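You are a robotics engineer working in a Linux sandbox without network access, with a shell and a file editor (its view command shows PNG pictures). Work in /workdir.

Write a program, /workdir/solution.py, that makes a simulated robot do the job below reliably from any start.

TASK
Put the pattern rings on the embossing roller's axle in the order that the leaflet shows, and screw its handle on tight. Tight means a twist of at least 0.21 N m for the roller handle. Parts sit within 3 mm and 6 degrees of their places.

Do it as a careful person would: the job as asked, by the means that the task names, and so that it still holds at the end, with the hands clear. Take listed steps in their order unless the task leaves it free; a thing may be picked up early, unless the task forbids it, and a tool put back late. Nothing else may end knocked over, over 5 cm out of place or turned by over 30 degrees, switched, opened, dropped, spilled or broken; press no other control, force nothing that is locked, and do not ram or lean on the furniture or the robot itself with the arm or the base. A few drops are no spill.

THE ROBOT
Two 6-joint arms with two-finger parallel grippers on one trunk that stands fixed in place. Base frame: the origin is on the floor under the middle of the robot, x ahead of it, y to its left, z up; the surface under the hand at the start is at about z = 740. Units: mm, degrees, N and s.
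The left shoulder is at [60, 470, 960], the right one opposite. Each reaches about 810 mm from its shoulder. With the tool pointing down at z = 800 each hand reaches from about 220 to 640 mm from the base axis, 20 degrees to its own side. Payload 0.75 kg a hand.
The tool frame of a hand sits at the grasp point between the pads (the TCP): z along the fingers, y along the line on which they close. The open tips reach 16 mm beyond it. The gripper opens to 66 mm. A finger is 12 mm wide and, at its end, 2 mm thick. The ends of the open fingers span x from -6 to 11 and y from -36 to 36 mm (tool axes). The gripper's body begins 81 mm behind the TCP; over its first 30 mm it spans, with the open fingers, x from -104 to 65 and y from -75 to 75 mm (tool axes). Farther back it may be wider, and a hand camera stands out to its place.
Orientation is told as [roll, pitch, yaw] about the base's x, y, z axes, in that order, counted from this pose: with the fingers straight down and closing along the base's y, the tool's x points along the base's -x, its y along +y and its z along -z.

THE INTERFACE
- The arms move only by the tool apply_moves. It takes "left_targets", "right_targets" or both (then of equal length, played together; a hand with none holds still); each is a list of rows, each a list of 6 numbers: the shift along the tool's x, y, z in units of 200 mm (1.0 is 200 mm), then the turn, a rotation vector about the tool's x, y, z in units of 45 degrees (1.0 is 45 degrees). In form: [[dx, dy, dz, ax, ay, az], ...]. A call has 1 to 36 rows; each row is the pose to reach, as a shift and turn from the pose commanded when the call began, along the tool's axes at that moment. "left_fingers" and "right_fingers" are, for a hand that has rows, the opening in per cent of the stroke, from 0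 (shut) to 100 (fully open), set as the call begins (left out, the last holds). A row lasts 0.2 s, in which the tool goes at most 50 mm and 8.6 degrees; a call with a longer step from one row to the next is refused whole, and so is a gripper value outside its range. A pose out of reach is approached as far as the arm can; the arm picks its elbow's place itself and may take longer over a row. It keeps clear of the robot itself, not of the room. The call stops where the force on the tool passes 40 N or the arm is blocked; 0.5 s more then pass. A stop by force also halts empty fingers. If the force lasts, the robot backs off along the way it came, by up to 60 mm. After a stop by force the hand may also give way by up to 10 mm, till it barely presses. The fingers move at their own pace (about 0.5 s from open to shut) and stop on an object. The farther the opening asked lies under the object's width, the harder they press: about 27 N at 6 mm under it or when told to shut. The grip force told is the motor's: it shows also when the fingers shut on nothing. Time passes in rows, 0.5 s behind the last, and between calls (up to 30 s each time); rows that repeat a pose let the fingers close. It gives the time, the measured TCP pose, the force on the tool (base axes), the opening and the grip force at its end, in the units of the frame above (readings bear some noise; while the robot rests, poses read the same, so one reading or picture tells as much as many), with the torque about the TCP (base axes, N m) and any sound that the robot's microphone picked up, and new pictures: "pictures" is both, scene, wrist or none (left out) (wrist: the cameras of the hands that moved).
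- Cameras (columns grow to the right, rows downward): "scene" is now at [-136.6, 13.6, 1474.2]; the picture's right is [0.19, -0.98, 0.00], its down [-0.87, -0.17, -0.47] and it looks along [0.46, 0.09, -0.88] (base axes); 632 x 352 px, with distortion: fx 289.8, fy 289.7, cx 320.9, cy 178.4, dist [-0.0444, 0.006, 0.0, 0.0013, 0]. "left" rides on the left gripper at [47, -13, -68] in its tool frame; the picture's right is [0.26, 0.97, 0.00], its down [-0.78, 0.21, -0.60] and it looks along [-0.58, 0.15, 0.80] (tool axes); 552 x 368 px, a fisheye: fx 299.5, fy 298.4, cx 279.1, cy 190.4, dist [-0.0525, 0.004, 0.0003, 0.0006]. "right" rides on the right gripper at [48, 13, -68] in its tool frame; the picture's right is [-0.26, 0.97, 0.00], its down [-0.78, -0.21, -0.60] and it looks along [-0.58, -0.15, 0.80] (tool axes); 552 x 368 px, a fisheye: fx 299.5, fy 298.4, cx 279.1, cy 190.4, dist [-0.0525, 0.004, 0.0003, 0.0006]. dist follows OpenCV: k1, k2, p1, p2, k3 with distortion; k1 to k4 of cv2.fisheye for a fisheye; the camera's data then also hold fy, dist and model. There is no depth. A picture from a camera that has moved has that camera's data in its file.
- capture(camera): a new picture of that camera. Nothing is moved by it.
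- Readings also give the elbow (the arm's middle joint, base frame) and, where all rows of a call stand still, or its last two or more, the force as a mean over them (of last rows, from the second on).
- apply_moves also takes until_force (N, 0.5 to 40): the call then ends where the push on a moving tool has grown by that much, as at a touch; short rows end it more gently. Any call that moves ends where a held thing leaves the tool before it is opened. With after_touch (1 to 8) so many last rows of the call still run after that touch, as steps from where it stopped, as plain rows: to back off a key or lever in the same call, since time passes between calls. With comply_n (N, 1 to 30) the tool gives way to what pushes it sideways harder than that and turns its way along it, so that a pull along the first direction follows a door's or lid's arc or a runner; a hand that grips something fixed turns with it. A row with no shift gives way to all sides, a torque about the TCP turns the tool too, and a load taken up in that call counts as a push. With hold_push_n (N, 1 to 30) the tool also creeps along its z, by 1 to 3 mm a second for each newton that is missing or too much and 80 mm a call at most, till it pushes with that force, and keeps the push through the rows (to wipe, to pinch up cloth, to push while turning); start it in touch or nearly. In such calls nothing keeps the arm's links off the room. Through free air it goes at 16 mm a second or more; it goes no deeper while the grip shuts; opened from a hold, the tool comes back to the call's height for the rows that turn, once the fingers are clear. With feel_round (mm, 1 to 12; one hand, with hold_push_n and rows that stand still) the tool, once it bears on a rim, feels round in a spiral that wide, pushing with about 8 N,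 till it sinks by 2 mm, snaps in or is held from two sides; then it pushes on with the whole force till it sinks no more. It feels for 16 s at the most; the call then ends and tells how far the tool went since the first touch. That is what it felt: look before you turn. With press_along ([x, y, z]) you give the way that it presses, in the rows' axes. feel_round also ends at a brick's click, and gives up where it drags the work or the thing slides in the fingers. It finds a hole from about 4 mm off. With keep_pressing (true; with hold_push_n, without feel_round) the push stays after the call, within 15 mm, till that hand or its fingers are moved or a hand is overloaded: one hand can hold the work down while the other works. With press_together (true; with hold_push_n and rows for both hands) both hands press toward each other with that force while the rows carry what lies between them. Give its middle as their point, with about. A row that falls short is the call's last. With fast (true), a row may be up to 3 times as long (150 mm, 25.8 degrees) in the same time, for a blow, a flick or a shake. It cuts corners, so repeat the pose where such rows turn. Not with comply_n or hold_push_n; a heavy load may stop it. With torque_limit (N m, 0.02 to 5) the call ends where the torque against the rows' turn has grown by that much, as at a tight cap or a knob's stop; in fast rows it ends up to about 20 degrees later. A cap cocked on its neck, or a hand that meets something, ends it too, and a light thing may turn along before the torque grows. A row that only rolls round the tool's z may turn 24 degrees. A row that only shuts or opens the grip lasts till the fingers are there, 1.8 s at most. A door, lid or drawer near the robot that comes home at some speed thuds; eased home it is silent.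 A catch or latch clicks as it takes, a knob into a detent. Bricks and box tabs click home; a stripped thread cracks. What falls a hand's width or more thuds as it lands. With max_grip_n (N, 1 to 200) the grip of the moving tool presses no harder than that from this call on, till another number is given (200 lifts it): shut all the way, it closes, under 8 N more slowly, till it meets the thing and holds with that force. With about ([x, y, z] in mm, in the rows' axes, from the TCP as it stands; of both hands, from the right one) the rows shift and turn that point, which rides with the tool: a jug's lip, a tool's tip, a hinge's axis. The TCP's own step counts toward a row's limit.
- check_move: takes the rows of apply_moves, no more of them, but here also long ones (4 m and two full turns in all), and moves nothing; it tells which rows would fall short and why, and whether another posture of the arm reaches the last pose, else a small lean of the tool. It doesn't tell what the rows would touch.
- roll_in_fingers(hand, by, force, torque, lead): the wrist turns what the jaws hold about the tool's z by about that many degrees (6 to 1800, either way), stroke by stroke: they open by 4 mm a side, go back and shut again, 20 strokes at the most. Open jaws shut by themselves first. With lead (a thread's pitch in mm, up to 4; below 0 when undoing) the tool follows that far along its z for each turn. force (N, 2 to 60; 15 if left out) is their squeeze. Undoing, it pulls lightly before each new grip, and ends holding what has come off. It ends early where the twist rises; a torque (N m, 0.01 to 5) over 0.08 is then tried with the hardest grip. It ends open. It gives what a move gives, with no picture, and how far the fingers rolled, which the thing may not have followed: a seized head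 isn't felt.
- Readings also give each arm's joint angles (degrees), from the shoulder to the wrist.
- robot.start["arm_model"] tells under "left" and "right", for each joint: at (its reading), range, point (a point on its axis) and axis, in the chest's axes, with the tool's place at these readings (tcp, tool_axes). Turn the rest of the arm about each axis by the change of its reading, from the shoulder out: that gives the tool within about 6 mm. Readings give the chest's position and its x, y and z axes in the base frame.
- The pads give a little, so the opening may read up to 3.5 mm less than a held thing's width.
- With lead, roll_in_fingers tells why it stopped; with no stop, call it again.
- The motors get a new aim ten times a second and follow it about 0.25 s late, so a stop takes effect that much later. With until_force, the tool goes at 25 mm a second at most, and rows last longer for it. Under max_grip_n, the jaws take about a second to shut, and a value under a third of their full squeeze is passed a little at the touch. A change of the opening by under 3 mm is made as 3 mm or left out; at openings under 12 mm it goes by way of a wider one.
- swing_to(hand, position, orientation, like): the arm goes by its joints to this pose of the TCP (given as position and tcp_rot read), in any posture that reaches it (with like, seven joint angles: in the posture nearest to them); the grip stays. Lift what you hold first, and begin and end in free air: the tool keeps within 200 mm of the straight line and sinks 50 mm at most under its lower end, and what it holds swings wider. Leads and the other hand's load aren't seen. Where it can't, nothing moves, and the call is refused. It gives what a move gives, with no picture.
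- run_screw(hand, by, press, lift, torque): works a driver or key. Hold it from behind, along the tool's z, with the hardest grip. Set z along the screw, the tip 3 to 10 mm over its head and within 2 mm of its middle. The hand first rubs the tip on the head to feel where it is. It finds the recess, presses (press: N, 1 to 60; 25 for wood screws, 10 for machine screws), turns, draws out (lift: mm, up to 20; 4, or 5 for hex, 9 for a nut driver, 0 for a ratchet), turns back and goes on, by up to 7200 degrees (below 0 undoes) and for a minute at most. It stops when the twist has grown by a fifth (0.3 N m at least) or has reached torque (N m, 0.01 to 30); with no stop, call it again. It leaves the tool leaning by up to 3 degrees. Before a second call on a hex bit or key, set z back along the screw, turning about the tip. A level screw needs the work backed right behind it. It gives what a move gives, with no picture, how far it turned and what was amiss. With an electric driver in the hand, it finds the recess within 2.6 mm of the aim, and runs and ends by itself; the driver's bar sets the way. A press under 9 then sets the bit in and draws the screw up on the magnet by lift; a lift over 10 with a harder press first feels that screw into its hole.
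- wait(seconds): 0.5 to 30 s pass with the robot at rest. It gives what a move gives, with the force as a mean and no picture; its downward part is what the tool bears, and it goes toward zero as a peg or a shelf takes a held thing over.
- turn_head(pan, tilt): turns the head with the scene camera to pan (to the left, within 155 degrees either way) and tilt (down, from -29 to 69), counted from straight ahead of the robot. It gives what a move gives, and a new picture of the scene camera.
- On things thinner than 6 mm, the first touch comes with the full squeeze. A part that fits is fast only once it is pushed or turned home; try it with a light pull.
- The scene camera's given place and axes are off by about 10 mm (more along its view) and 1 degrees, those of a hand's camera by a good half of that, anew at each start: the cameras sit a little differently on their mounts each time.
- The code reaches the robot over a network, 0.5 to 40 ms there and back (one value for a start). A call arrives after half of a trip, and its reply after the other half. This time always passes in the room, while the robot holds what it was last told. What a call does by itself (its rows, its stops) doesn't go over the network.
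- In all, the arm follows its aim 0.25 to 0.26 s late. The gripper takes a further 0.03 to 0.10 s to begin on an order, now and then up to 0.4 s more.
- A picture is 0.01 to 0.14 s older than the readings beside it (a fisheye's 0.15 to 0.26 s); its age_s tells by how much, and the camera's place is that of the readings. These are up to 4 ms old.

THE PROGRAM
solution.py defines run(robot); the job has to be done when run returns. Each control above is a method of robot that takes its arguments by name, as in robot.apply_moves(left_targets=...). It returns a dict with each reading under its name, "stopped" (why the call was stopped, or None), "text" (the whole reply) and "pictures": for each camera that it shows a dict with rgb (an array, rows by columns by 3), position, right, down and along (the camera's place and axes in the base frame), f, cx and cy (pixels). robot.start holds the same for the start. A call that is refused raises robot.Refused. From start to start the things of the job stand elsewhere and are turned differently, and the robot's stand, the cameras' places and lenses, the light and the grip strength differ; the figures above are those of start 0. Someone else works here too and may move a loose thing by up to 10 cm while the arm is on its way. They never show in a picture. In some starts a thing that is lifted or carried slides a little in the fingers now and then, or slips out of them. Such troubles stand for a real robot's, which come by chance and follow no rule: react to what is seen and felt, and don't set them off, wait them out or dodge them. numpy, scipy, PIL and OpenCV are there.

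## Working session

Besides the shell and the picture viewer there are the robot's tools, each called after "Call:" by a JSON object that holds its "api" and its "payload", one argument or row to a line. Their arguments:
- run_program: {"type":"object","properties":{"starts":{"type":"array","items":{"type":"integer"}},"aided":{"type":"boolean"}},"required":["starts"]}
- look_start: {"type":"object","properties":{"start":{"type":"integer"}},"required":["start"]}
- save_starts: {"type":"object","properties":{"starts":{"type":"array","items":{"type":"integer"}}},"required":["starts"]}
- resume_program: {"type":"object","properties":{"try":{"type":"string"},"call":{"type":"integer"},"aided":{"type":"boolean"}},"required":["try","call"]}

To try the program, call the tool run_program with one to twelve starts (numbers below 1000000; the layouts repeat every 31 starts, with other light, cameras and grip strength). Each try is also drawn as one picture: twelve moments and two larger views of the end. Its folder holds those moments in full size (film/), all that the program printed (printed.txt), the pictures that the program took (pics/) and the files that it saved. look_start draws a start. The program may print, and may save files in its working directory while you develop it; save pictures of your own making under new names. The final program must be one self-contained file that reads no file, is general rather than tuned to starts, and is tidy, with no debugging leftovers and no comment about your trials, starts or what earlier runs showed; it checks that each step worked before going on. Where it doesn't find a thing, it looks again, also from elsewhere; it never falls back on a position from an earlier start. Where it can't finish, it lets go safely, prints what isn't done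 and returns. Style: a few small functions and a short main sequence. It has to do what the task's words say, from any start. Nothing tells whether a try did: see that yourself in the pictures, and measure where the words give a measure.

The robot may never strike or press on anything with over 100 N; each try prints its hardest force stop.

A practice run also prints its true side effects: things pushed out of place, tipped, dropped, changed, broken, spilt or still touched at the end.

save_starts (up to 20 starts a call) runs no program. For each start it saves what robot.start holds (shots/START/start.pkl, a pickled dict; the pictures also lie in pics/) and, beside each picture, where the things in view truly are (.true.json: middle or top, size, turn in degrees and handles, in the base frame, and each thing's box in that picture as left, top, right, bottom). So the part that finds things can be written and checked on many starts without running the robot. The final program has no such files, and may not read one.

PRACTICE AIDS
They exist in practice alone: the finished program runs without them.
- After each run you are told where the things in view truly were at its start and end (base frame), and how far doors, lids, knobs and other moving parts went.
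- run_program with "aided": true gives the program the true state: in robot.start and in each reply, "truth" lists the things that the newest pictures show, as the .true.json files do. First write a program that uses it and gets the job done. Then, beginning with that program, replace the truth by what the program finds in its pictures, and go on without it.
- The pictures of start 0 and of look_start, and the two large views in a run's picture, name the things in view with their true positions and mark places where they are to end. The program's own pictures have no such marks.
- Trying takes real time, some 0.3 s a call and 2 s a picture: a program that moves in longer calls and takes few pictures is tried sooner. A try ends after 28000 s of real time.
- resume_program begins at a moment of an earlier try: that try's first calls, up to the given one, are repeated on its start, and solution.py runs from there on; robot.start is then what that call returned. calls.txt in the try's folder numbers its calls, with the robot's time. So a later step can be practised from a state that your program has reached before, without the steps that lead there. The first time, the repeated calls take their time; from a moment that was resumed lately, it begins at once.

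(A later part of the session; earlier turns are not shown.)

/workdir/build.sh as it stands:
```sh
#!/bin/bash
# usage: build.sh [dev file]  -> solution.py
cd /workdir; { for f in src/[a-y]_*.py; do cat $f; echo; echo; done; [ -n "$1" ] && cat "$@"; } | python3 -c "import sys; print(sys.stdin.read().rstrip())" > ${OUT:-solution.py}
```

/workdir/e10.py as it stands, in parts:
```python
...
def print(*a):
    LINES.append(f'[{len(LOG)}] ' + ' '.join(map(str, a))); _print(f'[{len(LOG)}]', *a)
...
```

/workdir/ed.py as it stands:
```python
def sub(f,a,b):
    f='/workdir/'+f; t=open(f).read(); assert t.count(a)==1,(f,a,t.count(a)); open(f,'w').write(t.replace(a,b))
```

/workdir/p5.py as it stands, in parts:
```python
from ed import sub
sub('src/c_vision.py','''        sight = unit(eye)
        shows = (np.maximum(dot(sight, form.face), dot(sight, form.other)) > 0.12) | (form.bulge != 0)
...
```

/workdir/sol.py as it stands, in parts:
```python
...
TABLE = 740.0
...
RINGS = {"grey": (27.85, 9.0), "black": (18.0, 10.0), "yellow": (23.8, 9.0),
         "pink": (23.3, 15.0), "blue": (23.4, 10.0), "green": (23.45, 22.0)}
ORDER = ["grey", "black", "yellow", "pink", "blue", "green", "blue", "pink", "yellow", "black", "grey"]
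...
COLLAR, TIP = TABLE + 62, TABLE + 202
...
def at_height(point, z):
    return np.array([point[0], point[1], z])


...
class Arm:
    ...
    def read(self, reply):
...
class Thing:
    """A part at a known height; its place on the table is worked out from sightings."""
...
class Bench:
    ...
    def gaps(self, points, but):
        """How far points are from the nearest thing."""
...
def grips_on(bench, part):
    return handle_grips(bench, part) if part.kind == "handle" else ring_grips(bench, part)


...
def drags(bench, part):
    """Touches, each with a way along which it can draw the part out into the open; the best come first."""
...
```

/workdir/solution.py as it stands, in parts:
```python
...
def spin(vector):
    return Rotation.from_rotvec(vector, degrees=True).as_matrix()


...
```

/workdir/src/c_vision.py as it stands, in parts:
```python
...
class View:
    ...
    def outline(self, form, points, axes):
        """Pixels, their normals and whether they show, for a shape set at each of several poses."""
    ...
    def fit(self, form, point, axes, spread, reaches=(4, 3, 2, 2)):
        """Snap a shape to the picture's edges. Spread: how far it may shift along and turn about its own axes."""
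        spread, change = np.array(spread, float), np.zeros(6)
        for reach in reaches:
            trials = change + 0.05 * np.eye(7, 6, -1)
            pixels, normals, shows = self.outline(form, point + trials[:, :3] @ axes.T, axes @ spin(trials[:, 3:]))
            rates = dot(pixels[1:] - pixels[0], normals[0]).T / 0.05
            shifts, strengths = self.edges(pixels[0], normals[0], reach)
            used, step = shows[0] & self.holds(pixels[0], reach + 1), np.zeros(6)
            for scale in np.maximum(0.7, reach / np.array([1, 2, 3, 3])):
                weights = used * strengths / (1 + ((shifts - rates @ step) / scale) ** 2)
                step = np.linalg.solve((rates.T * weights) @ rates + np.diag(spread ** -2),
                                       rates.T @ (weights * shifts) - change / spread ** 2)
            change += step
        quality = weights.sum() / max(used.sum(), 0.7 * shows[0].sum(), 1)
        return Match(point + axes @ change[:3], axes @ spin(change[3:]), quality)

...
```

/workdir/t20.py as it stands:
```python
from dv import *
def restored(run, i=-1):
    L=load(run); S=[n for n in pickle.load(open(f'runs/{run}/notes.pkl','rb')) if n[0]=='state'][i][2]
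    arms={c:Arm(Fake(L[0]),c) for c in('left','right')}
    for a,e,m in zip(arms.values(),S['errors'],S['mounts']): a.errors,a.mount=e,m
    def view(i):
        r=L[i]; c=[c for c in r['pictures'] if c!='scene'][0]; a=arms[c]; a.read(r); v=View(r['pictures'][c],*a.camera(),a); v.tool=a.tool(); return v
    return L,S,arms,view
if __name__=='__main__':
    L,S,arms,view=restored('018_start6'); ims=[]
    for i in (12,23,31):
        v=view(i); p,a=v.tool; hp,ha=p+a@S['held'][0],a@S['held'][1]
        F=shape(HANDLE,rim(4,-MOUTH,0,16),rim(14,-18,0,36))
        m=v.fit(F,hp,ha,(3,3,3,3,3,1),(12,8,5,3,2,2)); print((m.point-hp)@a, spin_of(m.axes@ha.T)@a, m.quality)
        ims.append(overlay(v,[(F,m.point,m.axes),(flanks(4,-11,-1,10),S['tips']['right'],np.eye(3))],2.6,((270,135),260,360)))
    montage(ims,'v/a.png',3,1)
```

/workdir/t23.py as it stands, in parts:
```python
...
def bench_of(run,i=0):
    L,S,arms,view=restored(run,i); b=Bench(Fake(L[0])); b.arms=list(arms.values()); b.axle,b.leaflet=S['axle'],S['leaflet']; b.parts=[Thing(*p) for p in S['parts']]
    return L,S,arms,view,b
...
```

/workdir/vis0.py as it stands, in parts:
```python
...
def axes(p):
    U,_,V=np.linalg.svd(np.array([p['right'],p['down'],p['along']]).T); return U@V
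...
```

```bash
cd /workdir; cat > t60.py <<'EOF'
from t23 import *
import sys
# map of feasibility round the holder for a lone ring, by axle place and stack height
L,S,arms,view,b=bench_of('039_start197',0)
for a in b.arms: a.errors=a.errors*0; a.read(L[40]); a.bent=1
def feas(kind,p):
    t=Thing(kind,at_height(p,TABLE+RINGS[kind][1])); b.parts=[t]
    if b.gaps(at_height(p,TABLE+3)[None],t)[0]<RINGS[kind][0]: return '#'
    if any(True for _ in grips_on(b,t)): return '.'
    return 'd' if next(drags(b,t),None) else 'X'
ax,ay,n,kind=float(sys.argv[1]),float(sys.argv[2]),int(sys.argv[3]),sys.argv[4]
b.leaflet=b.leaflet+at_height([ax,ay],TIP)-b.axle; b.axle=np.array([ax,ay,TIP]); b.stack=ORDER[:n]
print(sys.argv[1:],b.leaflet)
for x in range(int(ax)+160,int(ax)-1,-20): print(x,''.join(feas(kind,np.array([x,y])) for y in range(int(ay)+200,int(ay)-201,-20)),flush=True)
EOF
(timeout 550 python3 t60.py 540 10 5 green > v/m1.txt &  timeout 550 python3 t60.py 490 10 9 black > v/m2.txt; wait); cat v/m1.txt v/m2.txt
```

```text
['540', '10', '5', 'green'] [705.    2.5 740. ]
700 #####################
680 .......ddXXXXdd......
660 ........ddXXdd.......
640 .........dddd........
620 .........dddd........
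600 ........ddddd........
580 .......d#####d.......
560 .......#######.......
540 .......#######.......
['490', '10', '9', 'black'] [655.    2.5 740. ]
650 #####################
630 ..........dd.........
610 ..........d..........
590 ..........d..........
570 .........ddd.........
550 .........ddd.........
530 ........#####........
510 .......#######.......
490 .......#######.......
```

```bash
cd /workdir; python3 - <<'EOF'
from ed import sub
sub('src/c_vision.py','''            trials = change + 0.05 * np.eye(7, 6, -1)
            pixels, normals, shows = self.outline(form, point + trials[:, :3] @ axes.T, axes @ spin(trials[:, 3:]))''','''            nudged = change + 0.05 * np.eye(7, 6, -1)
            pixels, normals, shows = self.outline(form, point + nudged[:, :3] @ axes.T, axes @ spin(nudged[:, 3:]))''')
EOF
./build.sh; awk 'length>120' solution.py; grep -n -i -E "open\(|pickle|truth|trial|debug|TODO|import " solution.py; grep -n "print(" solution.py; wc -l solution.py; python3 -c "import solution; print(solution.run)"; md5sum solution.py; cp solution.py final_candidate.txt
```

```text
5:from collections import namedtuple
6:from copy import copy
7:from itertools import chain, product
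9:import cv2
10:import numpy as np
11:from scipy.optimize import least_squares
12:from scipy.spatial.transform import Rotation
1233:            print(f"Trying again: {trouble}")
1242:        print("The rings are on the axle and the handle is tight.")
1244:        print(f"Not done, as {trouble}: {len(ORDER) - len(bench.stack)} rings are not on, and the handle is not tight.")
1248:        print(f"The hands are not back at rest: {trouble}")
1248 solution.py
<function run at 0x7fd46694d9e0>
02d8e660af5440dabeba4397c50c07c4  solution.py
```

Call:
{"api": "run_program", "payload": {
  "starts": [310017,310018,310019,310020,310021,310022,620000,620002,620005,620024,930012,930027]
}}

```text
start 310017: the program ran to its end; ended at 1394 s after 638 calls; force stops 0; side effects: none; picture: runs/040_start310017/film.png
truly, at the start (base frame, mm): guide ring middle [494.0, 117.0, 744.0], turned 67.0 degrees; spacer ring middle [499.0, -191.0, 745.0], turned -159.0 degrees; fluted ring middle [420.0, -104.0, 744.0], turned -166.0 degrees; ribbed ring middle [400.0, 13.0, 747.0], turned 167.0 degrees; beaded ring middle [323.0, 38.0, 745.0], turned 103.0 degrees; quilted ring middle [579.0, -136.0, 751.0], turned -73.0 degrees; beaded ring middle [570.0, -399.0, 745.0], turned 59.0 degrees; ribbed ring middle [350.0, 124.0, 747.0], turned 140.0 degrees; fluted ring middle [434.0, -299.0, 744.0], turned 10.0 degrees; spacer ring middle [336.0, -114.0, 745.0], turned 170.0 degrees; guide ring middle [333.0, -332.0, 744.0], turned 97.0 degrees; roller handle middle [551.0, -41.0, 754.0], turned 135.0 degrees; roller axle middle [490.0, -90.0, 845.0], turned -90.0 degrees; sugar rose middle [342.0, 360.0, 781.0], turned -90.0 degrees; heart topper middle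 [394.0, 385.0, 796.0], turned -90.0 degrees; short pillar middle [446.0, 360.0, 796.0], turned -90.0 degrees
truly, at the end (base frame, mm): guide ring middle [490.0, -89.0, 925.0], turned 73.0 degrees; fluted ring middle [490.0, -90.0, 825.0], turned -152.0 degrees; ribbed ring middle [490.0, -90.0, 837.0], turned 170.0 degrees; beaded ring middle [490.0, -90.0, 849.0], turned 84.0 degrees; quilted ring middle [490.0, -90.0, 865.0], turned -104.0 degrees; beaded ring middle [490.0, -90.0, 881.0], turned 115.0 degrees; ribbed ring middle [489.0, -90.0, 894.0], turned 118.0 degrees; fluted ring middle [490.0, -90.0, 906.0], turned 53.0 degrees; spacer ring middle [490.0, -90.0, 915.0], turned 179.0 degrees; guide ring middle [490.0, -91.0, 806.0], turned 141.0 degrees; roller handle middle [323.0, -74.0, 767.0], turned -80.0 degrees; heart topper middle [394.0, 385.0, 796.0], turned -90.0 degrees; sugar rose middle [342.0, 410.0, 781.0], turned -90.0 degrees; sugar rose middle [342.0, 360.0, 781.0], turned -90.0 degrees; sugar rose middle [342.0, 460.0, 781.0], turned -90.0 degrees; sugar rose middle [342.0, 510.0, 781.0], turned -90.0 degrees
truly, parts that move: pink macaron box right front ear turns from 90 (shut) to 0 (open) degrees: -0 at the start, -0 to -0 on the way, -0 at the end; pink macaron box inner wall turns from 90 (shut) to 0 (open) degrees: 0 at the start, 0 to 0 on the way, 0 at the end; pink macaron box wall top turns from 90 (shut) to 0 (open) degrees: -0 at the start, -0 to -0 on the way, -0 at the end; pink macaron box front wall turns from 90 (shut) to 0 (open) degrees: -0 at the start, -0 to -0 on the way, -0 at the end; pink macaron box left front ear turns from 90 (shut) to 0 (open) degrees: -0 at the start, -0 to -0 on the way, -0 at the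 end
Trying again: the right hand was stopped: stopped in row 3 (right hand): the held thing left the tool; the commanded pose is now the measured one
Trying again: the handle part is not where it was
Trying again: no handle part shows on the table
Trying again: no handle part shows on the table
Trying again: no handle part shows on the table
Trying again: no handle part shows on the table
Trying again: no handle part shows on the table
Trying again: no handle part shows on the table
Trying again: no handle part shows on the table
Not done, as too many attempts failed: 0 rings are not on, and the handle is not tight.

start 310018: the program ran to its end; ended at 985 s after 497 calls; force stops 0; side effects: none; picture: runs/040_start310018/film.png
truly, at the start (base frame, mm): guide ring middle [533.0, 40.0, 744.0], turned -35.0 degrees; spacer ring middle [621.0, -215.0, 745.0], turned -8.0 degrees; fluted ring middle [449.0, 168.0, 744.0], turned 52.0 degrees; ribbed ring middle [285.0, -210.0, 747.0], turned -94.0 degrees; beaded ring middle [537.0, 217.0, 745.0], turned -121.0 degrees; quilted ring middle [342.0, 171.0, 751.0], turned -103.0 degrees; beaded ring middle [300.0, -121.0, 745.0], turned -25.0 degrees; ribbed ring middle [357.0, 253.0, 747.0], turned -127.0 degrees; fluted ring middle [441.0, -26.0, 744.0], turned -23.0 degrees; spacer ring middle [406.0, 329.0, 745.0], turned 18.0 degrees; guide ring middle [320.0, -2.0, 744.0], turned 152.0 degrees; roller handle middle [371.0, -106.0, 754.0], turned 103.0 degrees; roller axle middle [440.0, 60.0, 845.0], turned -90.0 degrees; pink macaron box inner wall middle [362.0, -338.0, 741.0], turned to 0.0 degrees (shut 90.0, open 0.0); pink macaron box wall top middle [362.0, -365.0, 741.0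], turned to -0.0 degrees (shut 90.0, open 0.0); pink macaron box front wall middle [362.0, -393.0, 741.0], turned to -0.0 degrees (shut 90.0, open 0.0)
truly, at the end (base frame, mm): guide ring middle [440.0, 60.0, 925.0], turned -36.0 degrees; fluted ring middle [440.0, 59.0, 906.0], turned 60.0 degrees; ribbed ring middle [439.0, 59.0, 894.0], turned -120.0 degrees; beaded ring middle [440.0, 60.0, 882.0], turned -124.0 degrees; quilted ring middle [440.0, 60.0, 866.0], turned -118.0 degrees; beaded ring middle [439.0, 60.0, 850.0], turned -6.0 degrees; ribbed ring middle [439.0, 60.0, 837.0], turned -122.0 degrees; fluted ring middle [439.0, 59.0, 825.0], turned -29.0 degrees; spacer ring middle [440.0, 59.0, 916.0], turned 11.0 degrees; guide ring middle [440.0, 60.0, 806.0], turned -178.0 degrees; roller handle middle [440.0, 60.0, 957.0], turned 179.0 degrees; heart topper middle [344.0, 535.0, 796.0], turned -90.0 degrees; sugar rose middle [292.0, 510.0, 781.0], turned -90.0 degrees; short pillar middle [396.0, 510.0, 796.0], turned -90.0 degrees; sugar rose middle [292.0, 560.0, 781.0], turned -90.0 degrees; long pillar middle [448.0, 510.0, 802.0], turned -90.0 degrees
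truly, parts that move: pink macaron box inner wall turns from 90 (shut) to 0 (open) degrees: 0 at the start, 0 to 0 on the way, 0 at the end; pink macaron box wall top turns from 90 (shut) to 0 (open) degrees: -0 at the start, -0 to -0 on the way, -0 at the end; pink macaron box front wall turns from 90 (shut) to 0 (open) degrees: -0 at the start, -0 to -0 on the way, -0 at the end; pink macaron box right front ear turns from 90 (shut) to 0 (open) degrees: -0 at the start, -0 to -0 on the way, -0 at the end; pink macaron box left front ear turns from 90 (shut) to 0 (open) degrees: -0 at the start, -0 to -0 on the way, -0 at the end
Trying again: the grey part is not where it was
The rings are on the axle and the handle is tight.

start 310019: the program ran to its end; ended at 1016 s after 504 calls; force stops 0; side effects: none; picture: runs/040_start310019/film.png
truly, at the start (base frame, mm): guide ring middle [626.0, 119.0, 744.0], turned -79.0 degrees; spacer ring middle [515.0, -176.0, 745.0], turned -19.0 degrees; fluted ring middle [464.0, 9.0, 744.0], turned 112.0 degrees; ribbed ring middle [333.0, 34.0, 747.0], turned -135.0 degrees; beaded ring middle [632.0, 36.0, 745.0], turned -26.0 degrees; quilted ring middle [577.0, 240.0, 751.0], turned 3.0 degrees; beaded ring middle [503.0, -313.0, 745.0], turned -133.0 degrees; ribbed ring middle [478.0, 247.0, 747.0], turned -170.0 degrees; fluted ring middle [630.0, -97.0, 744.0], turned -130.0 degrees; spacer ring middle [404.0, 151.0, 745.0], turned 32.0 degrees; guide ring middle [423.0, -177.0, 744.0], turned 177.0 degrees; roller handle middle [411.0, -79.0, 754.0], turned 88.0 degrees; roller axle middle [540.0, 10.0, 845.0], turned -90.0 degrees; pink macaron box inner wall middle [462.0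, -388.0, 741.0], turned to 0.0 degrees (shut 90.0, open 0.0); sugar rose middle [392.0, 460.0, 781.0], turned -90.0 degrees; pink macaron box right front ear middle [366.0, -441.0, 741.0], turned to -0.0 degrees (shut 90.0, open 0.0)
truly, at the end (base frame, mm): guide ring middle [540.0, 9.0, 806.0], turned -103.0 degrees; fluted ring middle [539.0, 10.0, 825.0], turned 116.0 degrees; ribbed ring middle [539.0, 10.0, 837.0], turned -103.0 degrees; beaded ring middle [540.0, 10.0, 850.0], turned -22.0 degrees; quilted ring middle [540.0, 10.0, 866.0], turned 0.0 degrees; beaded ring middle [540.0, 10.0, 882.0], turned -99.0 degrees; ribbed ring middle [540.0, 10.0, 894.0], turned -179.0 degrees; fluted ring middle [540.0, 10.0, 906.0], turned -132.0 degrees; spacer ring middle [540.0, 10.0, 916.0], turned 36.0 degrees; guide ring middle [540.0, 10.0, 925.0], turned -171.0 degrees; roller handle middle [540.0, 10.0, 957.0], turned -145.0 degrees; sugar rose middle [392.0, 460.0, 781.0], turned -90.0 degrees; heart topper middle [444.0, 485.0, 796.0], turned -90.0 degrees; sugar rose middle [392.0, 510.0, 781.0], turned -90.0 degrees; sugar rose middle [392.0, 560.0, 781.0], turned -90.0 degrees; pink macaron box right front ear middle [366.0, -441.0, 741.0], turned to -0.0 degrees (shut 90.0, open 0.0)
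truly, parts that move: pink macaron box inner wall turns from 90 (shut) to 0 (open) degrees: 0 at the start, 0 to 0 on the way, 0 at the end; pink macaron box right front ear turns from 90 (shut) to 0 (open) degrees: -0 at the start, -0 to -0 on the way, -0 at the end; pink macaron box right side turns from 90 (shut) to 0 (open) degrees: -0 at the start, -0 to -0 on the way, -0 at the end; pink macaron box wall top turns from 90 (shut) to 0 (open) degrees: -0 at the start, -0 to -0 on the way, -0 at the end; pink macaron box left front ear turns from 90 (shut) to 0 (open) degrees: -0 at the start, -0 to -0 on the way, -0 at the end; pink macaron box front wall turns from 90 (shut) to 0 (open) degrees: -0 at the start, -0 to -0 on the way, -0 at the end
Trying again: the black part is not where it was
The rings are on the axle and the handle is tight.

start 310020: the program ran to its end; ended at 851 s after 461 calls; force stops 0; side effects: none; picture: runs/040_start310020/film.png
truly, at the start (base frame, mm): guide ring middle [383.0, 168.0, 744.0], turned -45.0 degrees; spacer ring middle [569.0, -58.0, 745.0], turned 26.0 degrees; fluted ring middle [566.0, 223.0, 744.0], turned 6.0 degrees; ribbed ring middle [366.0, 13.0, 747.0], turned 38.0 degrees; beaded ring middle [474.0, 140.0, 745.0], turned 127.0 degrees; quilted ring middle [611.0, 17.0, 751.0], turned 97.0 degrees; beaded ring middle [417.0, -160.0, 745.0], turned 68.0 degrees; ribbed ring middle [369.0, 308.0, 747.0], turned -169.0 degrees; fluted ring middle [576.0, -245.0, 744.0], turned -106.0 degrees; spacer ring middle [652.0, 191.0, 745.0], turned 37.0 degrees; guide ring middle [520.0, -143.0, 744.0], turned 29.0 degrees; roller handle middle [495.0, -57.0, 754.0], turned 8.0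 degrees; roller axle middle [540.0, 60.0, 845.0], turned -90.0 degrees; pink macaron box inner wall middle [462.0, -338.0, 741.0], turned to 0.0 degrees (shut 90.0, open 0.0); pink macaron box wall top middle [462.0, -365.0, 741.0], turned to -0.0 degrees (shut 90.0, open 0.0); pink macaron box right front ear middle [366.0, -391.0, 741.0], turned to -0.0 degrees (shut 90.0, open 0.0)
truly, at the end (base frame, mm): guide ring middle [540.0, 60.0, 806.0], turned -25.0 degrees; spacer ring middle [540.0, 60.0, 916.0], turned -16.0 degrees; fluted ring middle [540.0, 60.0, 825.0], turned -10.0 degrees; ribbed ring middle [539.0, 60.0, 837.0], turned 53.0 degrees; beaded ring middle [540.0, 60.0, 850.0], turned 144.0 degrees; quilted ring middle [540.0, 59.0, 866.0], turned 108.0 degrees; beaded ring middle [540.0, 60.0, 882.0], turned 94.0 degrees; ribbed ring middle [540.0, 60.0, 894.0], turned -163.0 degrees; fluted ring middle [540.0, 60.0, 906.0], turned -63.0 degrees; spacer ring middle [540.0, 60.0, 816.0], turned 19.0 degrees; guide ring middle [540.0, 60.0, 925.0], turned 61.0 degrees; roller handle middle [540.0, 60.0, 957.0], turned 125.0 degrees; sugar rose middle [392.0, 510.0, 781.0], turned -90.0 degrees; heart topper middle [444.0, 535.0, 796.0], turned -90.0 degrees; pink macaron box right front ear middle [366.0, -391.0, 741.0], turned to -0.0 degrees (shut 90.0, open 0.0); sugar rose middle [392.0, 560.0, 781.0], turned -90.0 degrees
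truly, parts that move: pink macaron box inner wall turns from 90 (shut) to 0 (open) degrees: 0 at the start, 0 to 0 on the way, 0 at the end; pink macaron box wall top turns from 90 (shut) to 0 (open) degrees: -0 at the start, -0 to -0 on the way, -0 at the end; pink macaron box right front ear turns from 90 (shut) to 0 (open) degrees: -0 at the start, -0 to -0 on the way, -0 at the end; pink macaron box right side turns from 90 (shut) to 0 (open) degrees: -0 at the start, -0 to -0 on the way, -0 at the end; pink macaron box front wall turns from 90 (shut) to 0 (open) degrees: -0 at the start, -0 to -0 on the way, -0 at the end; pink macaron box left front ear turns from 90 (shut) to 0 (open) degrees: -0 at the start, -0 to -0 on the way, -0 at the end
The rings are on the axle and the handle is tight.

start 310021: the program ran to its end; ended at 1968 s after 1169 calls; force stops 1, the hardest at 46 N; side effects: rol axle tipped; picture: runs/040_start310021/film.png
truly, at the start (base frame, mm): guide ring middle [471.0, 86.0, 744.0], turned 137.0 degrees; spacer ring middle [502.0, -216.0, 745.0], turned -79.0 degrees; fluted ring middle [538.0, 234.0, 744.0], turned -23.0 degrees; ribbed ring middle [433.0, -106.0, 747.0], turned 69.0 degrees; beaded ring middle [286.0, 193.0, 745.0], turned -161.0 degrees; quilted ring middle [409.0, 172.0, 751.0], turned 2.0 degrees; beaded ring middle [366.0, -273.0, 745.0], turned 106.0 degrees; ribbed ring middle [370.0, 245.0, 747.0], turned 34.0 degrees; fluted ring middle [351.0, -189.0, 744.0], turned 0.0 degrees; spacer ring middle [313.0, 60.0, 745.0], turned -40.0 degrees; guide ring middle [520.0, -91.0, 744.0], turned 23.0 degrees; roller handle middle [389.0, 75.0, 754.0], turned -123.0 degrees;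 roller axle middle [440.0, 10.0, 845.0], turned -90.0 degrees; pink macaron box inner wall middle [362.0, -388.0, 741.0], turned to 0.0 degrees (shut 90.0, open 0.0); pink macaron box wall top middle [362.0, -415.0, 741.0], turned to -0.0 degrees (shut 90.0, open 0.0)
truly, at the end (base frame, mm): guide ring middle [271.0, 108.0, 744.0], turned -176.0 degrees; spacer ring middle [231.0, 123.0, 763.0], turned -163.0 degrees; fluted ring middle [228.0, 132.0, 764.0], turned 19.0 degrees; ribbed ring middle [211.0, 200.0, 765.0], turned 14.0 degrees; beaded ring middle [214.0, 188.0, 765.0], turned -163.0 degrees; quilted ring middle [218.0, 172.0, 764.0], turned 17.0 degrees; beaded ring middle [222.0, 157.0, 764.0], turned -159.0 degrees; ribbed ring middle [225.0, 145.0, 763.0], turned 16.0 degrees; fluted ring middle [208.0, 211.0, 765.0], turned 16.0 degrees; spacer ring middle [206.0, 221.0, 765.0], turned -168.0 degrees; guide ring middle [203.0, 231.0, 767.0], turned 19.0 degrees; roller handle middle [446.0, 0.0, 807.0], turned -96.0 degrees; heart topper middle [344.0, 485.0, 796.0], turned -90.0 degrees; sugar rose middle [292.0, 460.0, 781.0], turned -90.0 degrees; short pillar middle [396.0, 460.0, 796.0], turned -90.0 degrees; sugar rose middle [292.0, 510.0, 781.0], turned -90.0 degrees
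truly, parts that move: pink macaron box inner wall turns from 90 (shut) to 0 (open) degrees: 0 at the start, 0 to 0 on the way, 0 at the end; pink macaron box wall top turns from 90 (shut) to 0 (open) degrees: -0 at the start, -0 to -0 on the way, -0 at the end; pink macaron box right front ear turns from 90 (shut) to 0 (open) degrees: -0 at the start, -0 to -0 on the way, -0 at the end; pink macaron box front wall turns from 90 (shut) to 0 (open) degrees: -0 at the start, -0 to -0 on the way, -0 at the end; pink macaron box left front ear turns from 90 (shut) to 0 (open) degrees: -0 at the start, -0 to -0 on the way, -0 at the end
Trying again: the handle part does not go over the axle's tip
Trying again: the handle part does not go over the axle's tip
Trying again: the handle part does not go over the axle's tip
Trying again: the handle part does not go over the axle's tip
Trying again: the left hand was stopped: stopped in row 6 (left hand): the force on the tool passed its limit at 46 N (the readings are from after the stop); the commanded pose is now the measured one
Trying again: the handle is not between the fingers
Trying again: the handle is not between the fingers
Trying again: no handle part shows on the table
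Not done, as too many attempts failed: 0 rings are not on, and the handle is not tight.

start 310022: the program ran to its end; ended at 951 s after 486 calls; force stops 0; side effects: none; picture: runs/040_start310022/film.png
truly, at the start (base frame, mm): guide ring middle [306.0, 275.0, 744.0], turned -82.0 degrees; spacer ring middle [520.0, -48.0, 745.0], turned 173.0 degrees; fluted ring middle [382.0, -38.0, 744.0], turned -92.0 degrees; ribbed ring middle [409.0, -135.0, 747.0], turned -79.0 degrees; beaded ring middle [387.0, 171.0, 745.0], turned -1.0 degrees; quilted ring middle [522.0, 202.0, 751.0], turned -82.0 degrees; beaded ring middle [594.0, -247.0, 745.0], turned 75.0 degrees; ribbed ring middle [478.0, 305.0, 747.0], turned 88.0 degrees; fluted ring middle [336.0, 38.0, 744.0], turned -18.0 degrees; spacer ring middle [504.0, 84.0, 745.0], turned -123.0 degrees; guide ring middle [265.0, -44.0, 744.0], turned 176.0 degrees; roller handle middle [315.0, -223.0, 754.0], turned -107.0 degrees; roller axle middle [440.0, 60.0, 845.0], turned -90.0 degrees; pink macaron box inner wall middle [362.0, -338.0, 741.0], turned to 0.0 degrees (shut 90.0, open 0.0); pink macaron box wall top middle [362.0, -365.0, 741.0], turned to -0.0 degrees (shut 90.0, open 0.0); leaflet middle [673.0, 37.0, 873.0], turned -93.0 degrees
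truly, at the end (base frame, mm): guide ring middle [441.0, 60.0, 925.0], turned -67.0 degrees; fluted ring middle [440.0, 60.0, 906.0], turned -105.0 degrees; ribbed ring middle [440.0, 60.0, 837.0], turned -68.0 degrees; beaded ring middle [440.0, 61.0, 850.0], turned 12.0 degrees; quilted ring middle [440.0, 60.0, 866.0], turned -82.0 degrees; beaded ring middle [440.0, 60.0, 882.0], turned 114.0 degrees; ribbed ring middle [440.0, 60.0, 894.0], turned 79.0 degrees; fluted ring middle [440.0, 60.0, 825.0], turned -17.0 degrees; spacer ring middle [440.0, 60.0, 916.0], turned -53.0 degrees; guide ring middle [440.0, 60.0, 806.0], turned -129.0 degrees; roller handle middle [440.0, 60.0, 957.0], turned -158.0 degrees; heart topper middle [344.0, 535.0, 796.0], turned -90.0 degrees; sugar rose middle [292.0, 510.0, 781.0], turned -90.0 degrees; short pillar middle [396.0, 510.0, 796.0], turned -90.0 degrees; long pillar middle [448.0, 510.0, 802.0], turned -90.0 degrees; sugar rose middle [292.0, 560.0, 781.0], turned -90.0 degrees
truly, parts that move: pink macaron box inner wall turns from 90 (shut) to 0 (open) degrees: 0 at the start, 0 to 0 on the way, 0 at the end; pink macaron box wall top turns from 90 (shut) to 0 (open) degrees: -0 at the start, -0 to -0 on the way, -0 at the end; pink macaron box right front ear turns from 90 (shut) to 0 (open) degrees: -0 at the start, -0 to -0 on the way, -0 at the end; pink macaron box front wall turns from 90 (shut) to 0 (open) degrees: -0 at the start, -0 to -0 on the way, -0 at the end; pink macaron box left front ear turns from 90 (shut) to 0 (open) degrees: -0 at the start, -0 to -0 on the way, -0 at the end
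Trying again: the pink part is not where it was
The rings are on the axle and the handle is tight.

start 620000: the program ran to its end; ended at 810 s after 430 calls; force stops 0; side effects: none; picture: runs/040_start620000/film.png
truly, at the start (base frame, mm): guide ring middle [248.0, -30.0, 744.0], turned 56.0 degrees; spacer ring middle [493.0, -83.0, 745.0], turned -19.0 degrees; fluted ring middle [280.0, 200.0, 744.0], turned 54.0 degrees; ribbed ring middle [394.0, -234.0, 747.0], turned -13.0 degrees; beaded ring middle [385.0, 174.0, 745.0], turned -168.0 degrees; quilted ring middle [467.0, 38.0, 751.0], turned -54.0 degrees; beaded ring middle [361.0, -345.0, 745.0], turned -17.0 degrees; ribbed ring middle [376.0, -95.0, 747.0], turned 56.0 degrees; fluted ring middle [568.0, -341.0, 744.0], turned -38.0 degrees; spacer ring middle [350.0, 88.0, 745.0], turned 90.0 degrees; guide ring middle [471.0, -151.0, 744.0], turned -90.0 degrees; roller handle middle [684.0, -276.0, 754.0], turned 156.0 degrees; roller axle middle [440.0, -40.0, 845.0], turned -90.0 degrees; pink macaron box inner wall middle [362.0, -438.0, 741.0], turned to 0.0 degrees (shut 90.0, open 0.0); pink macaron box wall top middle [362.0, -465.0, 741.0], turned to -0.0 degrees (shut 90.0, open 0.0); leaflet middle [665.0, -2.0, 873.0], turned -91.0 degrees
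truly, at the end (base frame, mm): guide ring middle [440.0, -40.0, 925.0], turned 108.0 degrees; spacer ring middle [440.0, -40.0, 916.0], turned -76.0 degrees; fluted ring middle [440.0, -40.0, 906.0], turned 79.0 degrees; ribbed ring middle [440.0, -40.0, 894.0], turned 18.0 degrees; beaded ring middle [440.0, -40.0, 850.0], turned -161.0 degrees; quilted ring middle [440.0, -40.0, 866.0], turned -23.0 degrees; beaded ring middle [440.0, -40.0, 882.0], turned 37.0 degrees; ribbed ring middle [440.0, -40.0, 837.0], turned 72.0 degrees; fluted ring middle [440.0, -40.0, 825.0], turned 13.0 degrees; guide ring middle [439.0, -40.0, 806.0], turned -61.0 degrees; roller handle middle [440.0, -40.0, 957.0], turned 169.0 degrees; heart topper middle [344.0, 435.0, 796.0], turned -90.0 degrees; sugar rose middle [292.0, 410.0, 781.0], turned -90.0 degrees; sugar rose middle [292.0, 460.0, 781.0], turned -90.0 degrees; short pillar middle [396.0, 410.0, 796.0], turned -90.0 degrees; short pillar middle [396.0, 460.0, 796.0], turned -90.0 degrees
truly, parts that move: pink macaron box inner wall turns from 90 (shut) to 0 (open) degrees: 0 at the start, 0 to 0 on the way, 0 at the end; pink macaron box wall top turns from 90 (shut) to 0 (open) degrees: -0 at the start, -0 to -0 on the way, -0 at the end; pink macaron box right front ear turns from 90 (shut) to 0 (open) degrees: -0 at the start, -0 to -0 on the way, -0 at the end; pink macaron box front wall turns from 90 (shut) to 0 (open) degrees: -0 at the start, -0 to -0 on the way, -0 at the end; pink macaron box left front ear turns from 90 (shut) to 0 (open) degrees: -0 at the start, -0 to -0 on the way, -0 at the end
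The rings are on the axle and the handle is tight.

start 620002: the program ran to its end; ended at 877 s after 489 calls; force stops 0; side effects: none; picture: runs/040_start620002/film.png
truly, at the start (base frame, mm): guide ring middle [335.0, 230.0, 744.0], turned 3.0 degrees; spacer ring middle [454.0, 26.0, 745.0], turned -38.0 degrees; fluted ring middle [612.0, 33.0, 744.0], turned 95.0 degrees; ribbed ring middle [328.0, 71.0, 747.0], turned -81.0 degrees; beaded ring middle [587.0, 265.0, 745.0], turned -21.0 degrees; quilted ring middle [569.0, 164.0, 751.0], turned -80.0 degrees; beaded ring middle [594.0, -84.0, 745.0], turned 64.0 degrees; ribbed ring middle [496.0, 250.0, 747.0], turned 166.0 degrees; fluted ring middle [414.0, 147.0, 744.0], turned -162.0 degrees; spacer ring middle [463.0, -92.0, 745.0], turned -27.0 degrees; guide ring middle [701.0, -226.0, 744.0], turned 16.0 degrees; roller handle middle [377.0, -175.0, 754.0], turned -10.0 degrees; roller axle middle [540.0, 60.0, 845.0], turned -90.0 degrees; pink macaron box inner wall middle [462.0, -338.0, 741.0], turned to 0.0 degrees (shut 90.0, open 0.0); pink macaron box right front ear middle [366.0, -391.0, 741.0], turned to -0.0 degrees (shut 90.0, open 0.0); pink macaron box wall top middle [462.0, -365.0, 741.0], turned to -0.0 degrees (shut 90.0, open 0.0)
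truly, at the end (base frame, mm): guide ring middle [539.0, 60.0, 806.0], turned 22.0 degrees; spacer ring middle [540.0, 60.0, 916.0], turned -22.0 degrees; fluted ring middle [540.0, 60.0, 906.0], turned 117.0 degrees; ribbed ring middle [540.0, 60.0, 894.0], turned -47.0 degrees; beaded ring middle [540.0, 60.0, 850.0], turned -42.0 degrees; quilted ring middle [540.0, 61.0, 866.0], turned -81.0 degrees; beaded ring middle [539.0, 60.0, 882.0], turned 94.0 degrees; ribbed ring middle [540.0, 61.0, 837.0], turned 170.0 degrees; fluted ring middle [540.0, 61.0, 825.0], turned -143.0 degrees; guide ring middle [540.0, 60.0, 925.0], turned 52.0 degrees; roller handle middle [540.0, 60.0, 957.0], turned 85.0 degrees; sugar rose middle [392.0, 510.0, 781.0], turned -90.0 degrees; heart topper middle [444.0, 535.0, 796.0], turned -90.0 degrees; pink macaron box right front ear middle [366.0, -391.0, 741.0], turned to -0.0 degrees (shut 90.0, open 0.0); sugar rose middle [392.0, 560.0, 781.0], turned -90.0 degrees; pink macaron box right side middle [366.0, -493.0, 741.0], turned to -0.0 degrees (shut 90.0, open 0.0)
truly, parts that move: pink macaron box inner wall turns from 90 (shut) to 0 (open) degrees: 0 at the start, 0 to 0 on the way, 0 at the end; pink macaron box right front ear turns from 90 (shut) to 0 (open) degrees: -0 at the start, -0 to -0 on the way, -0 at the end; pink macaron box wall top turns from 90 (shut) to 0 (open) degrees: -0 at the start, -0 to -0 on the way, -0 at the end; pink macaron box right side turns from 90 (shut) to 0 (open) degrees: -0 at the start, -0 to -0 on the way, -0 at the end; pink macaron box front wall turns from 90 (shut) to 0 (open) degrees: -0 at the start, -0 to -0 on the way, -0 at the end; pink macaron box left front ear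 turns from 90 (shut) to 0 (open) degrees: -0 at the start, -0 to -0 on the way, -0 at the end
The rings are on the axle and the handle is tight.

start 620005: the program ran to its end; ended at 851 s after 441 calls; force stops 0; side effects: none; picture: runs/040_start620005/film.png
truly, at the start (base frame, mm): guide ring middle [257.0, 31.0, 744.0], turned -13.0 degrees; spacer ring middle [352.0, -57.0, 745.0], turned 150.0 degrees; fluted ring middle [522.0, -59.0, 744.0], turned -45.0 degrees; ribbed ring middle [423.0, -52.0, 747.0], turned -174.0 degrees; beaded ring middle [500.0, 252.0, 745.0], turned 32.0 degrees; quilted ring middle [497.0, 129.0, 751.0], turned 171.0 degrees; beaded ring middle [310.0, -237.0, 745.0], turned 147.0 degrees; ribbed ring middle [407.0, 236.0, 747.0], turned 39.0 degrees; fluted ring middle [425.0, -180.0, 744.0], turned -75.0 degrees; spacer ring middle [593.0, 314.0, 745.0], turned 177.0 degrees; guide ring middle [276.0, 203.0, 744.0], turned -118.0 degrees; roller handle middle [450.0, -270.0, 754.0], turned -60.0 degrees; roller axle middle [440.0, 60.0, 845.0], turned -90.0 degrees; pink macaron box inner wall middle [362.0, -338.0, 741.0], turned to 0.0 degrees (shut 90.0, open 0.0); pink macaron box wall top middle [362.0, -365.0, 741.0], turned to -0.0 degrees (shut 90.0, open 0.0); pink macaron box front wall middle [362.0, -393.0, 741.0], turned to -0.0 degrees (shut 90.0, open 0.0)
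truly, at the end (base frame, mm): guide ring middle [440.0, 61.0, 806.0], turned -58.0 degrees; fluted ring middle [440.0, 60.0, 825.0], turned -34.0 degrees; ribbed ring middle [441.0, 60.0, 837.0], turned -170.0 degrees; beaded ring middle [440.0, 61.0, 850.0], turned 11.0 degrees; quilted ring middle [440.0, 61.0, 866.0], turned 166.0 degrees; beaded ring middle [440.0, 61.0, 882.0], turned 178.0 degrees; ribbed ring middle [440.0, 60.0, 894.0], turned 30.0 degrees; fluted ring middle [440.0, 61.0, 906.0], turned -41.0 degrees; spacer ring middle [440.0, 61.0, 916.0], turned 144.0 degrees; guide ring middle [440.0, 60.0, 925.0], turned -90.0 degrees; roller handle middle [440.0, 60.0, 957.0], turned -139.0 degrees; heart topper middle [344.0, 535.0, 796.0], turned -90.0 degrees; sugar rose middle [292.0, 510.0, 781.0], turned -90.0 degrees; short pillar middle [396.0, 510.0, 796.0], turned -90.0 degrees; sugar rose middle [292.0, 560.0, 781.0], turned -90.0 degrees; long pillar middle [448.0, 510.0, 802.0], turned -90.0 degrees
truly, parts that move: pink macaron box inner wall turns from 90 (shut) to 0 (open) degrees: 0 at the start, 0 to 0 on the way, 0 at the end; pink macaron box wall top turns from 90 (shut) to 0 (open) degrees: -0 at the start, -0 to -0 on the way, -0 at the end; pink macaron box front wall turns from 90 (shut) to 0 (open) degrees: -0 at the start, -0 to -0 on the way, -0 at the end; pink macaron box right front ear turns from 90 (shut) to 0 (open) degrees: -0 at the start, -0 to -0 on the way, -0 at the end; pink macaron box left front ear turns from 90 (shut) to 0 (open) degrees: -0 at the start, -0 to -0 on the way, -0 at the end
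The rings are on the axle and the handle is tight.

start 620024: the program ran to its end; ended at 778 s after 430 calls; force stops 0; side effects: none; picture: runs/040_start620024/film.png
truly, at the start (base frame, mm): guide ring middle [326.0, 142.0, 744.0], turned -78.0 degrees; spacer ring middle [251.0, 137.0, 745.0], turned 72.0 degrees; fluted ring middle [591.0, 224.0, 744.0], turned 86.0 degrees; ribbed ring middle [365.0, -300.0, 747.0], turned 38.0 degrees; beaded ring middle [499.0, -46.0, 745.0], turned -104.0 degrees; quilted ring middle [295.0, -27.0, 751.0], turned 158.0 degrees; beaded ring middle [374.0, -4.0, 745.0], turned 20.0 degrees; ribbed ring middle [433.0, 95.0, 747.0], turned -103.0 degrees; fluted ring middle [359.0, -105.0, 744.0], turned 99.0 degrees; spacer ring middle [475.0, -160.0, 745.0], turned 35.0 degrees; guide ring middle [269.0, -227.0, 744.0], turned 129.0 degrees; roller handle middle [545.0, -208.0, 754.0], turned 175.0 degrees; roller axle middle [440.0, -40.0, 845.0], turned -90.0 degrees; pink macaron box inner wall middle [362.0, -438.0, 741.0], turned to 0.0 degrees (shut 90.0, open 0.0); pink macaron box wall top middle [362.0, -465.0, 741.0], turned to -0.0 degrees (shut 90.0, open 0.0); pink macaron box front wall middle [362.0, -492.0, 741.0], turned to -0.0 degrees (shut 90.0, open 0.0)
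truly, at the end (base frame, mm): guide ring middle [440.0, -40.0, 806.0], turned -97.0 degrees; fluted ring middle [440.0, -40.0, 906.0], turned 66.0 degrees; ribbed ring middle [440.0, -40.0, 894.0], turned 76.0 degrees; beaded ring middle [440.0, -41.0, 882.0], turned -138.0 degrees; quilted ring middle [440.0, -40.0, 866.0], turned 167.0 degrees; beaded ring middle [440.0, -40.0, 850.0], turned 21.0 degrees; ribbed ring middle [440.0, -41.0, 837.0], turned -93.0 degrees; fluted ring middle [440.0, -40.0, 825.0], turned 107.0 degrees; guide ring middle [440.0, -40.0, 925.0], turned 85.0 degrees; roller handle middle [440.0, -40.0, 957.0], turned 174.0 degrees; heart topper middle [344.0, 435.0, 796.0], turned -90.0 degrees; sugar rose middle [292.0, 410.0, 781.0], turned -90.0 degrees; sugar rose middle [292.0, 460.0, 781.0], turned -90.0 degrees; short pillar middle [396.0, 410.0, 796.0], turned -90.0 degrees; short pillar middle [396.0, 460.0, 796.0], turned -90.0 degrees; sugar rose middle [292.0, 510.0, 781.0], turned -90.0 degrees
truly, parts that move: pink macaron box inner wall turns from 90 (shut) to 0 (open) degrees: 0 at the start, 0 to 0 on the way, 0 at the end; pink macaron box wall top turns from 90 (shut) to 0 (open) degrees: -0 at the start, -0 to -0 on the way, -0 at the end; pink macaron box front wall turns from 90 (shut) to 0 (open) degrees: -0 at the start, -0 to -0 on the way, -0 at the end; pink macaron box right front ear turns from 90 (shut) to 0 (open) degrees: -0 at the start, -0 to -0 on the way, -0 at the end; pink macaron box left front ear turns from 90 (shut) to 0 (open) degrees: -0 at the start, -0 to -0 on the way, -0 at the end
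The rings are on the axle and the handle is tight.

start 930012: the program ran to its end; ended at 840 s after 463 calls; force stops 0; side effects: none; picture: runs/040_start930012/film.png
truly, at the start (base frame, mm): guide ring middle [466.0, 242.0, 744.0], turned -179.0 degrees; spacer ring middle [379.0, -75.0, 745.0], turned -3.0 degrees; fluted ring middle [482.0, 133.0, 744.0], turned 118.0 degrees; ribbed ring middle [531.0, -195.0, 747.0], turned -90.0 degrees; beaded ring middle [582.0, 115.0, 745.0], turned -123.0 degrees; quilted ring middle [316.0, 192.0, 751.0], turned -154.0 degrees; beaded ring middle [354.0, -271.0, 745.0], turned 24.0 degrees; ribbed ring middle [339.0, 48.0, 747.0], turned 132.0 degrees; fluted ring middle [514.0, -97.0, 744.0], turned -114.0 degrees; spacer ring middle [405.0, 173.0, 745.0], turned -99.0 degrees; guide ring middle [553.0, 16.0, 744.0], turned 172.0 degrees; roller handle middle [649.0, -219.0, 754.0], turned -170.0 degrees; roller axle middle [490.0, 10.0, 845.0], turned -90.0 degrees; pink macaron box inner wall middle [412.0, -388.0, 741.0], turned to 0.0 degrees (shut 90.0, open 0.0); sugar rose middle [342.0, 460.0, 781.0], turned -90.0 degrees; pink macaron box wall top middle [412.0, -415.0, 741.0], turned to -0.0 degrees (shut 90.0, open 0.0)
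truly, at the end (base frame, mm): guide ring middle [490.0, 10.0, 806.0], turned -179.0 degrees; fluted ring middle [490.0, 10.0, 906.0], turned 126.0 degrees; ribbed ring middle [490.0, 10.0, 894.0], turned -55.0 degrees; beaded ring middle [490.0, 10.0, 850.0], turned -119.0 degrees; quilted ring middle [490.0, 10.0, 866.0], turned -135.0 degrees; beaded ring middle [490.0, 10.0, 882.0], turned 58.0 degrees; ribbed ring middle [491.0, 10.0, 837.0], turned 126.0 degrees; fluted ring middle [490.0, 10.0, 825.0], turned -97.0 degrees; spacer ring middle [490.0, 10.0, 916.0], turned -89.0 degrees; guide ring middle [490.0, 10.0, 925.0], turned -161.0 degrees; roller handle middle [490.0, 10.0, 957.0], turned 100.0 degrees; sugar rose middle [342.0, 460.0, 781.0], turned -90.0 degrees; heart topper middle [394.0, 485.0, 796.0], turned -90.0 degrees; sugar rose middle [342.0, 510.0, 781.0], turned -90.0 degrees; short pillar middle [446.0, 460.0, 796.0], turned -90.0 degrees; sugar rose middle [342.0, 560.0, 781.0], turned -90.0 degrees
truly, parts that move: pink macaron box inner wall turns from 90 (shut) to 0 (open) degrees: 0 at the start, 0 to 0 on the way, 0 at the end; pink macaron box wall top turns from 90 (shut) to 0 (open) degrees: -0 at the start, -0 to -0 on the way, -0 at the end; pink macaron box right front ear turns from 90 (shut) to 0 (open) degrees: -0 at the start, -0 to -0 on the way, -0 at the end; pink macaron box front wall turns from 90 (shut) to 0 (open) degrees: -0 at the start, -0 to -0 on the way, -0 at the end; pink macaron box left front ear turns from 90 (shut) to 0 (open) degrees: -0 at the start, -0 to -0 on the way, -0 at the end
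The rings are on the axle and the handle is tight.

start 930027: the program ran to its end; ended at 990 s after 518 calls; force stops 0; side effects: none; picture: runs/040_start930027/film.png
truly, at the start (base frame, mm): guide ring middle [332.0, -79.0, 744.0], turned 12.0 degrees; spacer ring middle [276.0, 65.0, 745.0], turned -167.0 degrees; fluted ring middle [249.0, -172.0, 744.0], turned 11.0 degrees; ribbed ring middle [319.0, -310.0, 747.0], turned 131.0 degrees; beaded ring middle [465.0, 186.0, 745.0], turned 72.0 degrees; quilted ring middle [359.0, 49.0, 751.0], turned -142.0 degrees; beaded ring middle [355.0, -223.0, 745.0], turned -80.0 degrees; ribbed ring middle [376.0, 138.0, 747.0], turned -126.0 degrees; fluted ring middle [540.0, -287.0, 744.0], turned 3.0 degrees; spacer ring middle [263.0, 156.0, 745.0], turned -143.0 degrees; guide ring middle [427.0, -307.0, 744.0], turned -170.0 degrees; roller handle middle [528.0, -60.0, 754.0], turned 50.0 degrees; roller axle middle [440.0, -40.0, 845.0], turned -90.0 degrees; pink macaron box inner wall middle [362.0, -438.0, 741.0], turned to 0.0 degrees (shut 90.0, open 0.0); pink macaron box wall top middle [362.0, -465.0, 741.0], turned to -0.0 degrees (shut 90.0, open 0.0); pink macaron box front wall middle [362.0, -493.0, 741.0], turned to -0.0 degrees (shut 90.0, open 0.0)
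truly, at the end (base frame, mm): guide ring middle [440.0, -40.0, 806.0], turned 24.0 degrees; fluted ring middle [440.0, -40.0, 906.0], turned 73.0 degrees; ribbed ring middle [439.0, -40.0, 894.0], turned 180.0 degrees; beaded ring middle [440.0, -40.0, 882.0], turned 79.0 degrees; quilted ring middle [439.0, -40.0, 866.0], turned -152.0 degrees; beaded ring middle [440.0, -41.0, 850.0], turned -50.0 degrees; ribbed ring middle [440.0, -40.0, 837.0], turned -139.0 degrees; fluted ring middle [440.0, -40.0, 825.0], turned 53.0 degrees; spacer ring middle [439.0, -40.0, 916.0], turned 156.0 degrees; guide ring middle [439.0, -40.0, 925.0], turned -124.0 degrees; roller handle middle [440.0, -40.0, 957.0], turned -177.0 degrees; heart topper middle [344.0, 435.0, 796.0], turned -90.0 degrees; sugar rose middle [292.0, 410.0, 781.0], turned -90.0 degrees; sugar rose middle [292.0, 460.0, 781.0], turned -90.0 degrees; short pillar middle [396.0, 410.0, 796.0], turned -90.0 degrees; short pillar middle [396.0, 460.0, 796.0], turned -90.0 degrees
truly, parts that move: pink macaron box inner wall turns from 90 (shut) to 0 (open) degrees: 0 at the start, 0 to 0 on the way, 0 at the end; pink macaron box wall top turns from 90 (shut) to 0 (open) degrees: -0 at the start, -0 to -0 on the way, -0 at the end; pink macaron box front wall turns from 90 (shut) to 0 (open) degrees: -0 at the start, -0 to -0 on the way, -0 at the end; pink macaron box right front ear turns from 90 (shut) to 0 (open) degrees: -0 at the start, -0 to -0 on the way, -0 at the end; pink macaron box left front ear turns from 90 (shut) to 0 (open) degrees: -0 at the start, -0 to -0 on the way, -0 at the end
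Trying again: the handle part is not where it was
The rings are on the axle and the handle is tight.
```

```bash
cd /workdir; ls runs/040_start310021 runs/040_start310021/film; ls runs/040_start310021/pics | grep -c png; ls runs/040_start310021/pics | grep png | sed -n '38,200p' | tr '\n' ' '; cat runs/040_start310021/pics/$(ls runs/040_start310021/pics | grep json | sed -n 60p)
```

```text
runs/040_start310021:
calls.txt
film
film.png
pics
printed.txt
solution.py

runs/040_start310021/film:
00_0s.png
01_57s.png
02_126s.png
03_198s.png
04_305s.png
05_466s.png
06_641s.png
07_883s.png
08_1115s.png
09_1373s.png
10_1619s.png
11_1968s.png
160
1085_left.png 1095_left.png 1098_left.png 1100_left.png 1103_left.png 111_right.png 1125_left.png 1127_left.png 1131_left.png 1133_left.png 1135_left.png 1137_left.png 1140_right.png 1142_right.png 1145_right.png 1147_right.png 1149_right.png 1151_right.png 1156_left.png 1168_left.png 1171_left.png 1173_left.png 1175_left.png 1197_left.png 1199_left.png 1202_left.png 1204_left.png 1207_left.png 1209_left.png 120_right.png 1213_right.png 1215_right.png 1218_right.png 1220_right.png 1222_right.png 1224_right.png 137_right.png 142_right.png 154_right.png 170_right.png 175_right.png 183_right.png 196_right.png 202_left.png 204_left.png 206_left.png 209_left.png 217_left.png 229_left.png 235_right.png 244_right.png 253_right.png 259_left.png 269_left.png 279_left.png 285_left.png 292_left.png 301_left.png 307_right.png 314_right.png 326_right.png 332_left.png 343_left.png 352_left.png 358_left.png 380_left.png 389_left.png 393_left.png 395_left.png 398_left.png 526_left.png 528_left.png 532_left.png 534_left.png 536_left.png 538_left.png 542_right.png 544_right.png 548_right.png 550_right.png 552_right.png 554_right.png 560_left.png 569_left.png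 572_left.png 574_left.png 577_left.png 696_left.png 698_left.png 702_left.png 704_left.png 706_left.png 708_left.png 711_right.png 713_right.png 716_right.png 718_right.png 720_right.png 722_right.png 728_left.png 734_left.png 739_left.png 748_left.png 751_left.png 754_left.png 756_left.png 867_left.png 869_left.png 872_left.png 874_left.png 876_left.png 878_left.png 881_right.png 883_right.png 886_right.png 888_right.png 891_right.png 893_right.png 898_left.png 907_left.png 910_left.png 913_left.png 916_left.png {"position": [408.6, 67.4, 923.2], "right": [0.6849, 0.686, -0.2458], "down": [-0.2622, 0.5467, 0.7953], "along": [0.6798, -0.4802, 0.5543], "f": 299.5, "cx": 279.1, "cy": 190.4, "fy": 298.4, "dist": [-0.0525, 0.004, 0.0003, 0.0006], "model": "fisheye", "age_s": 0.177}
```

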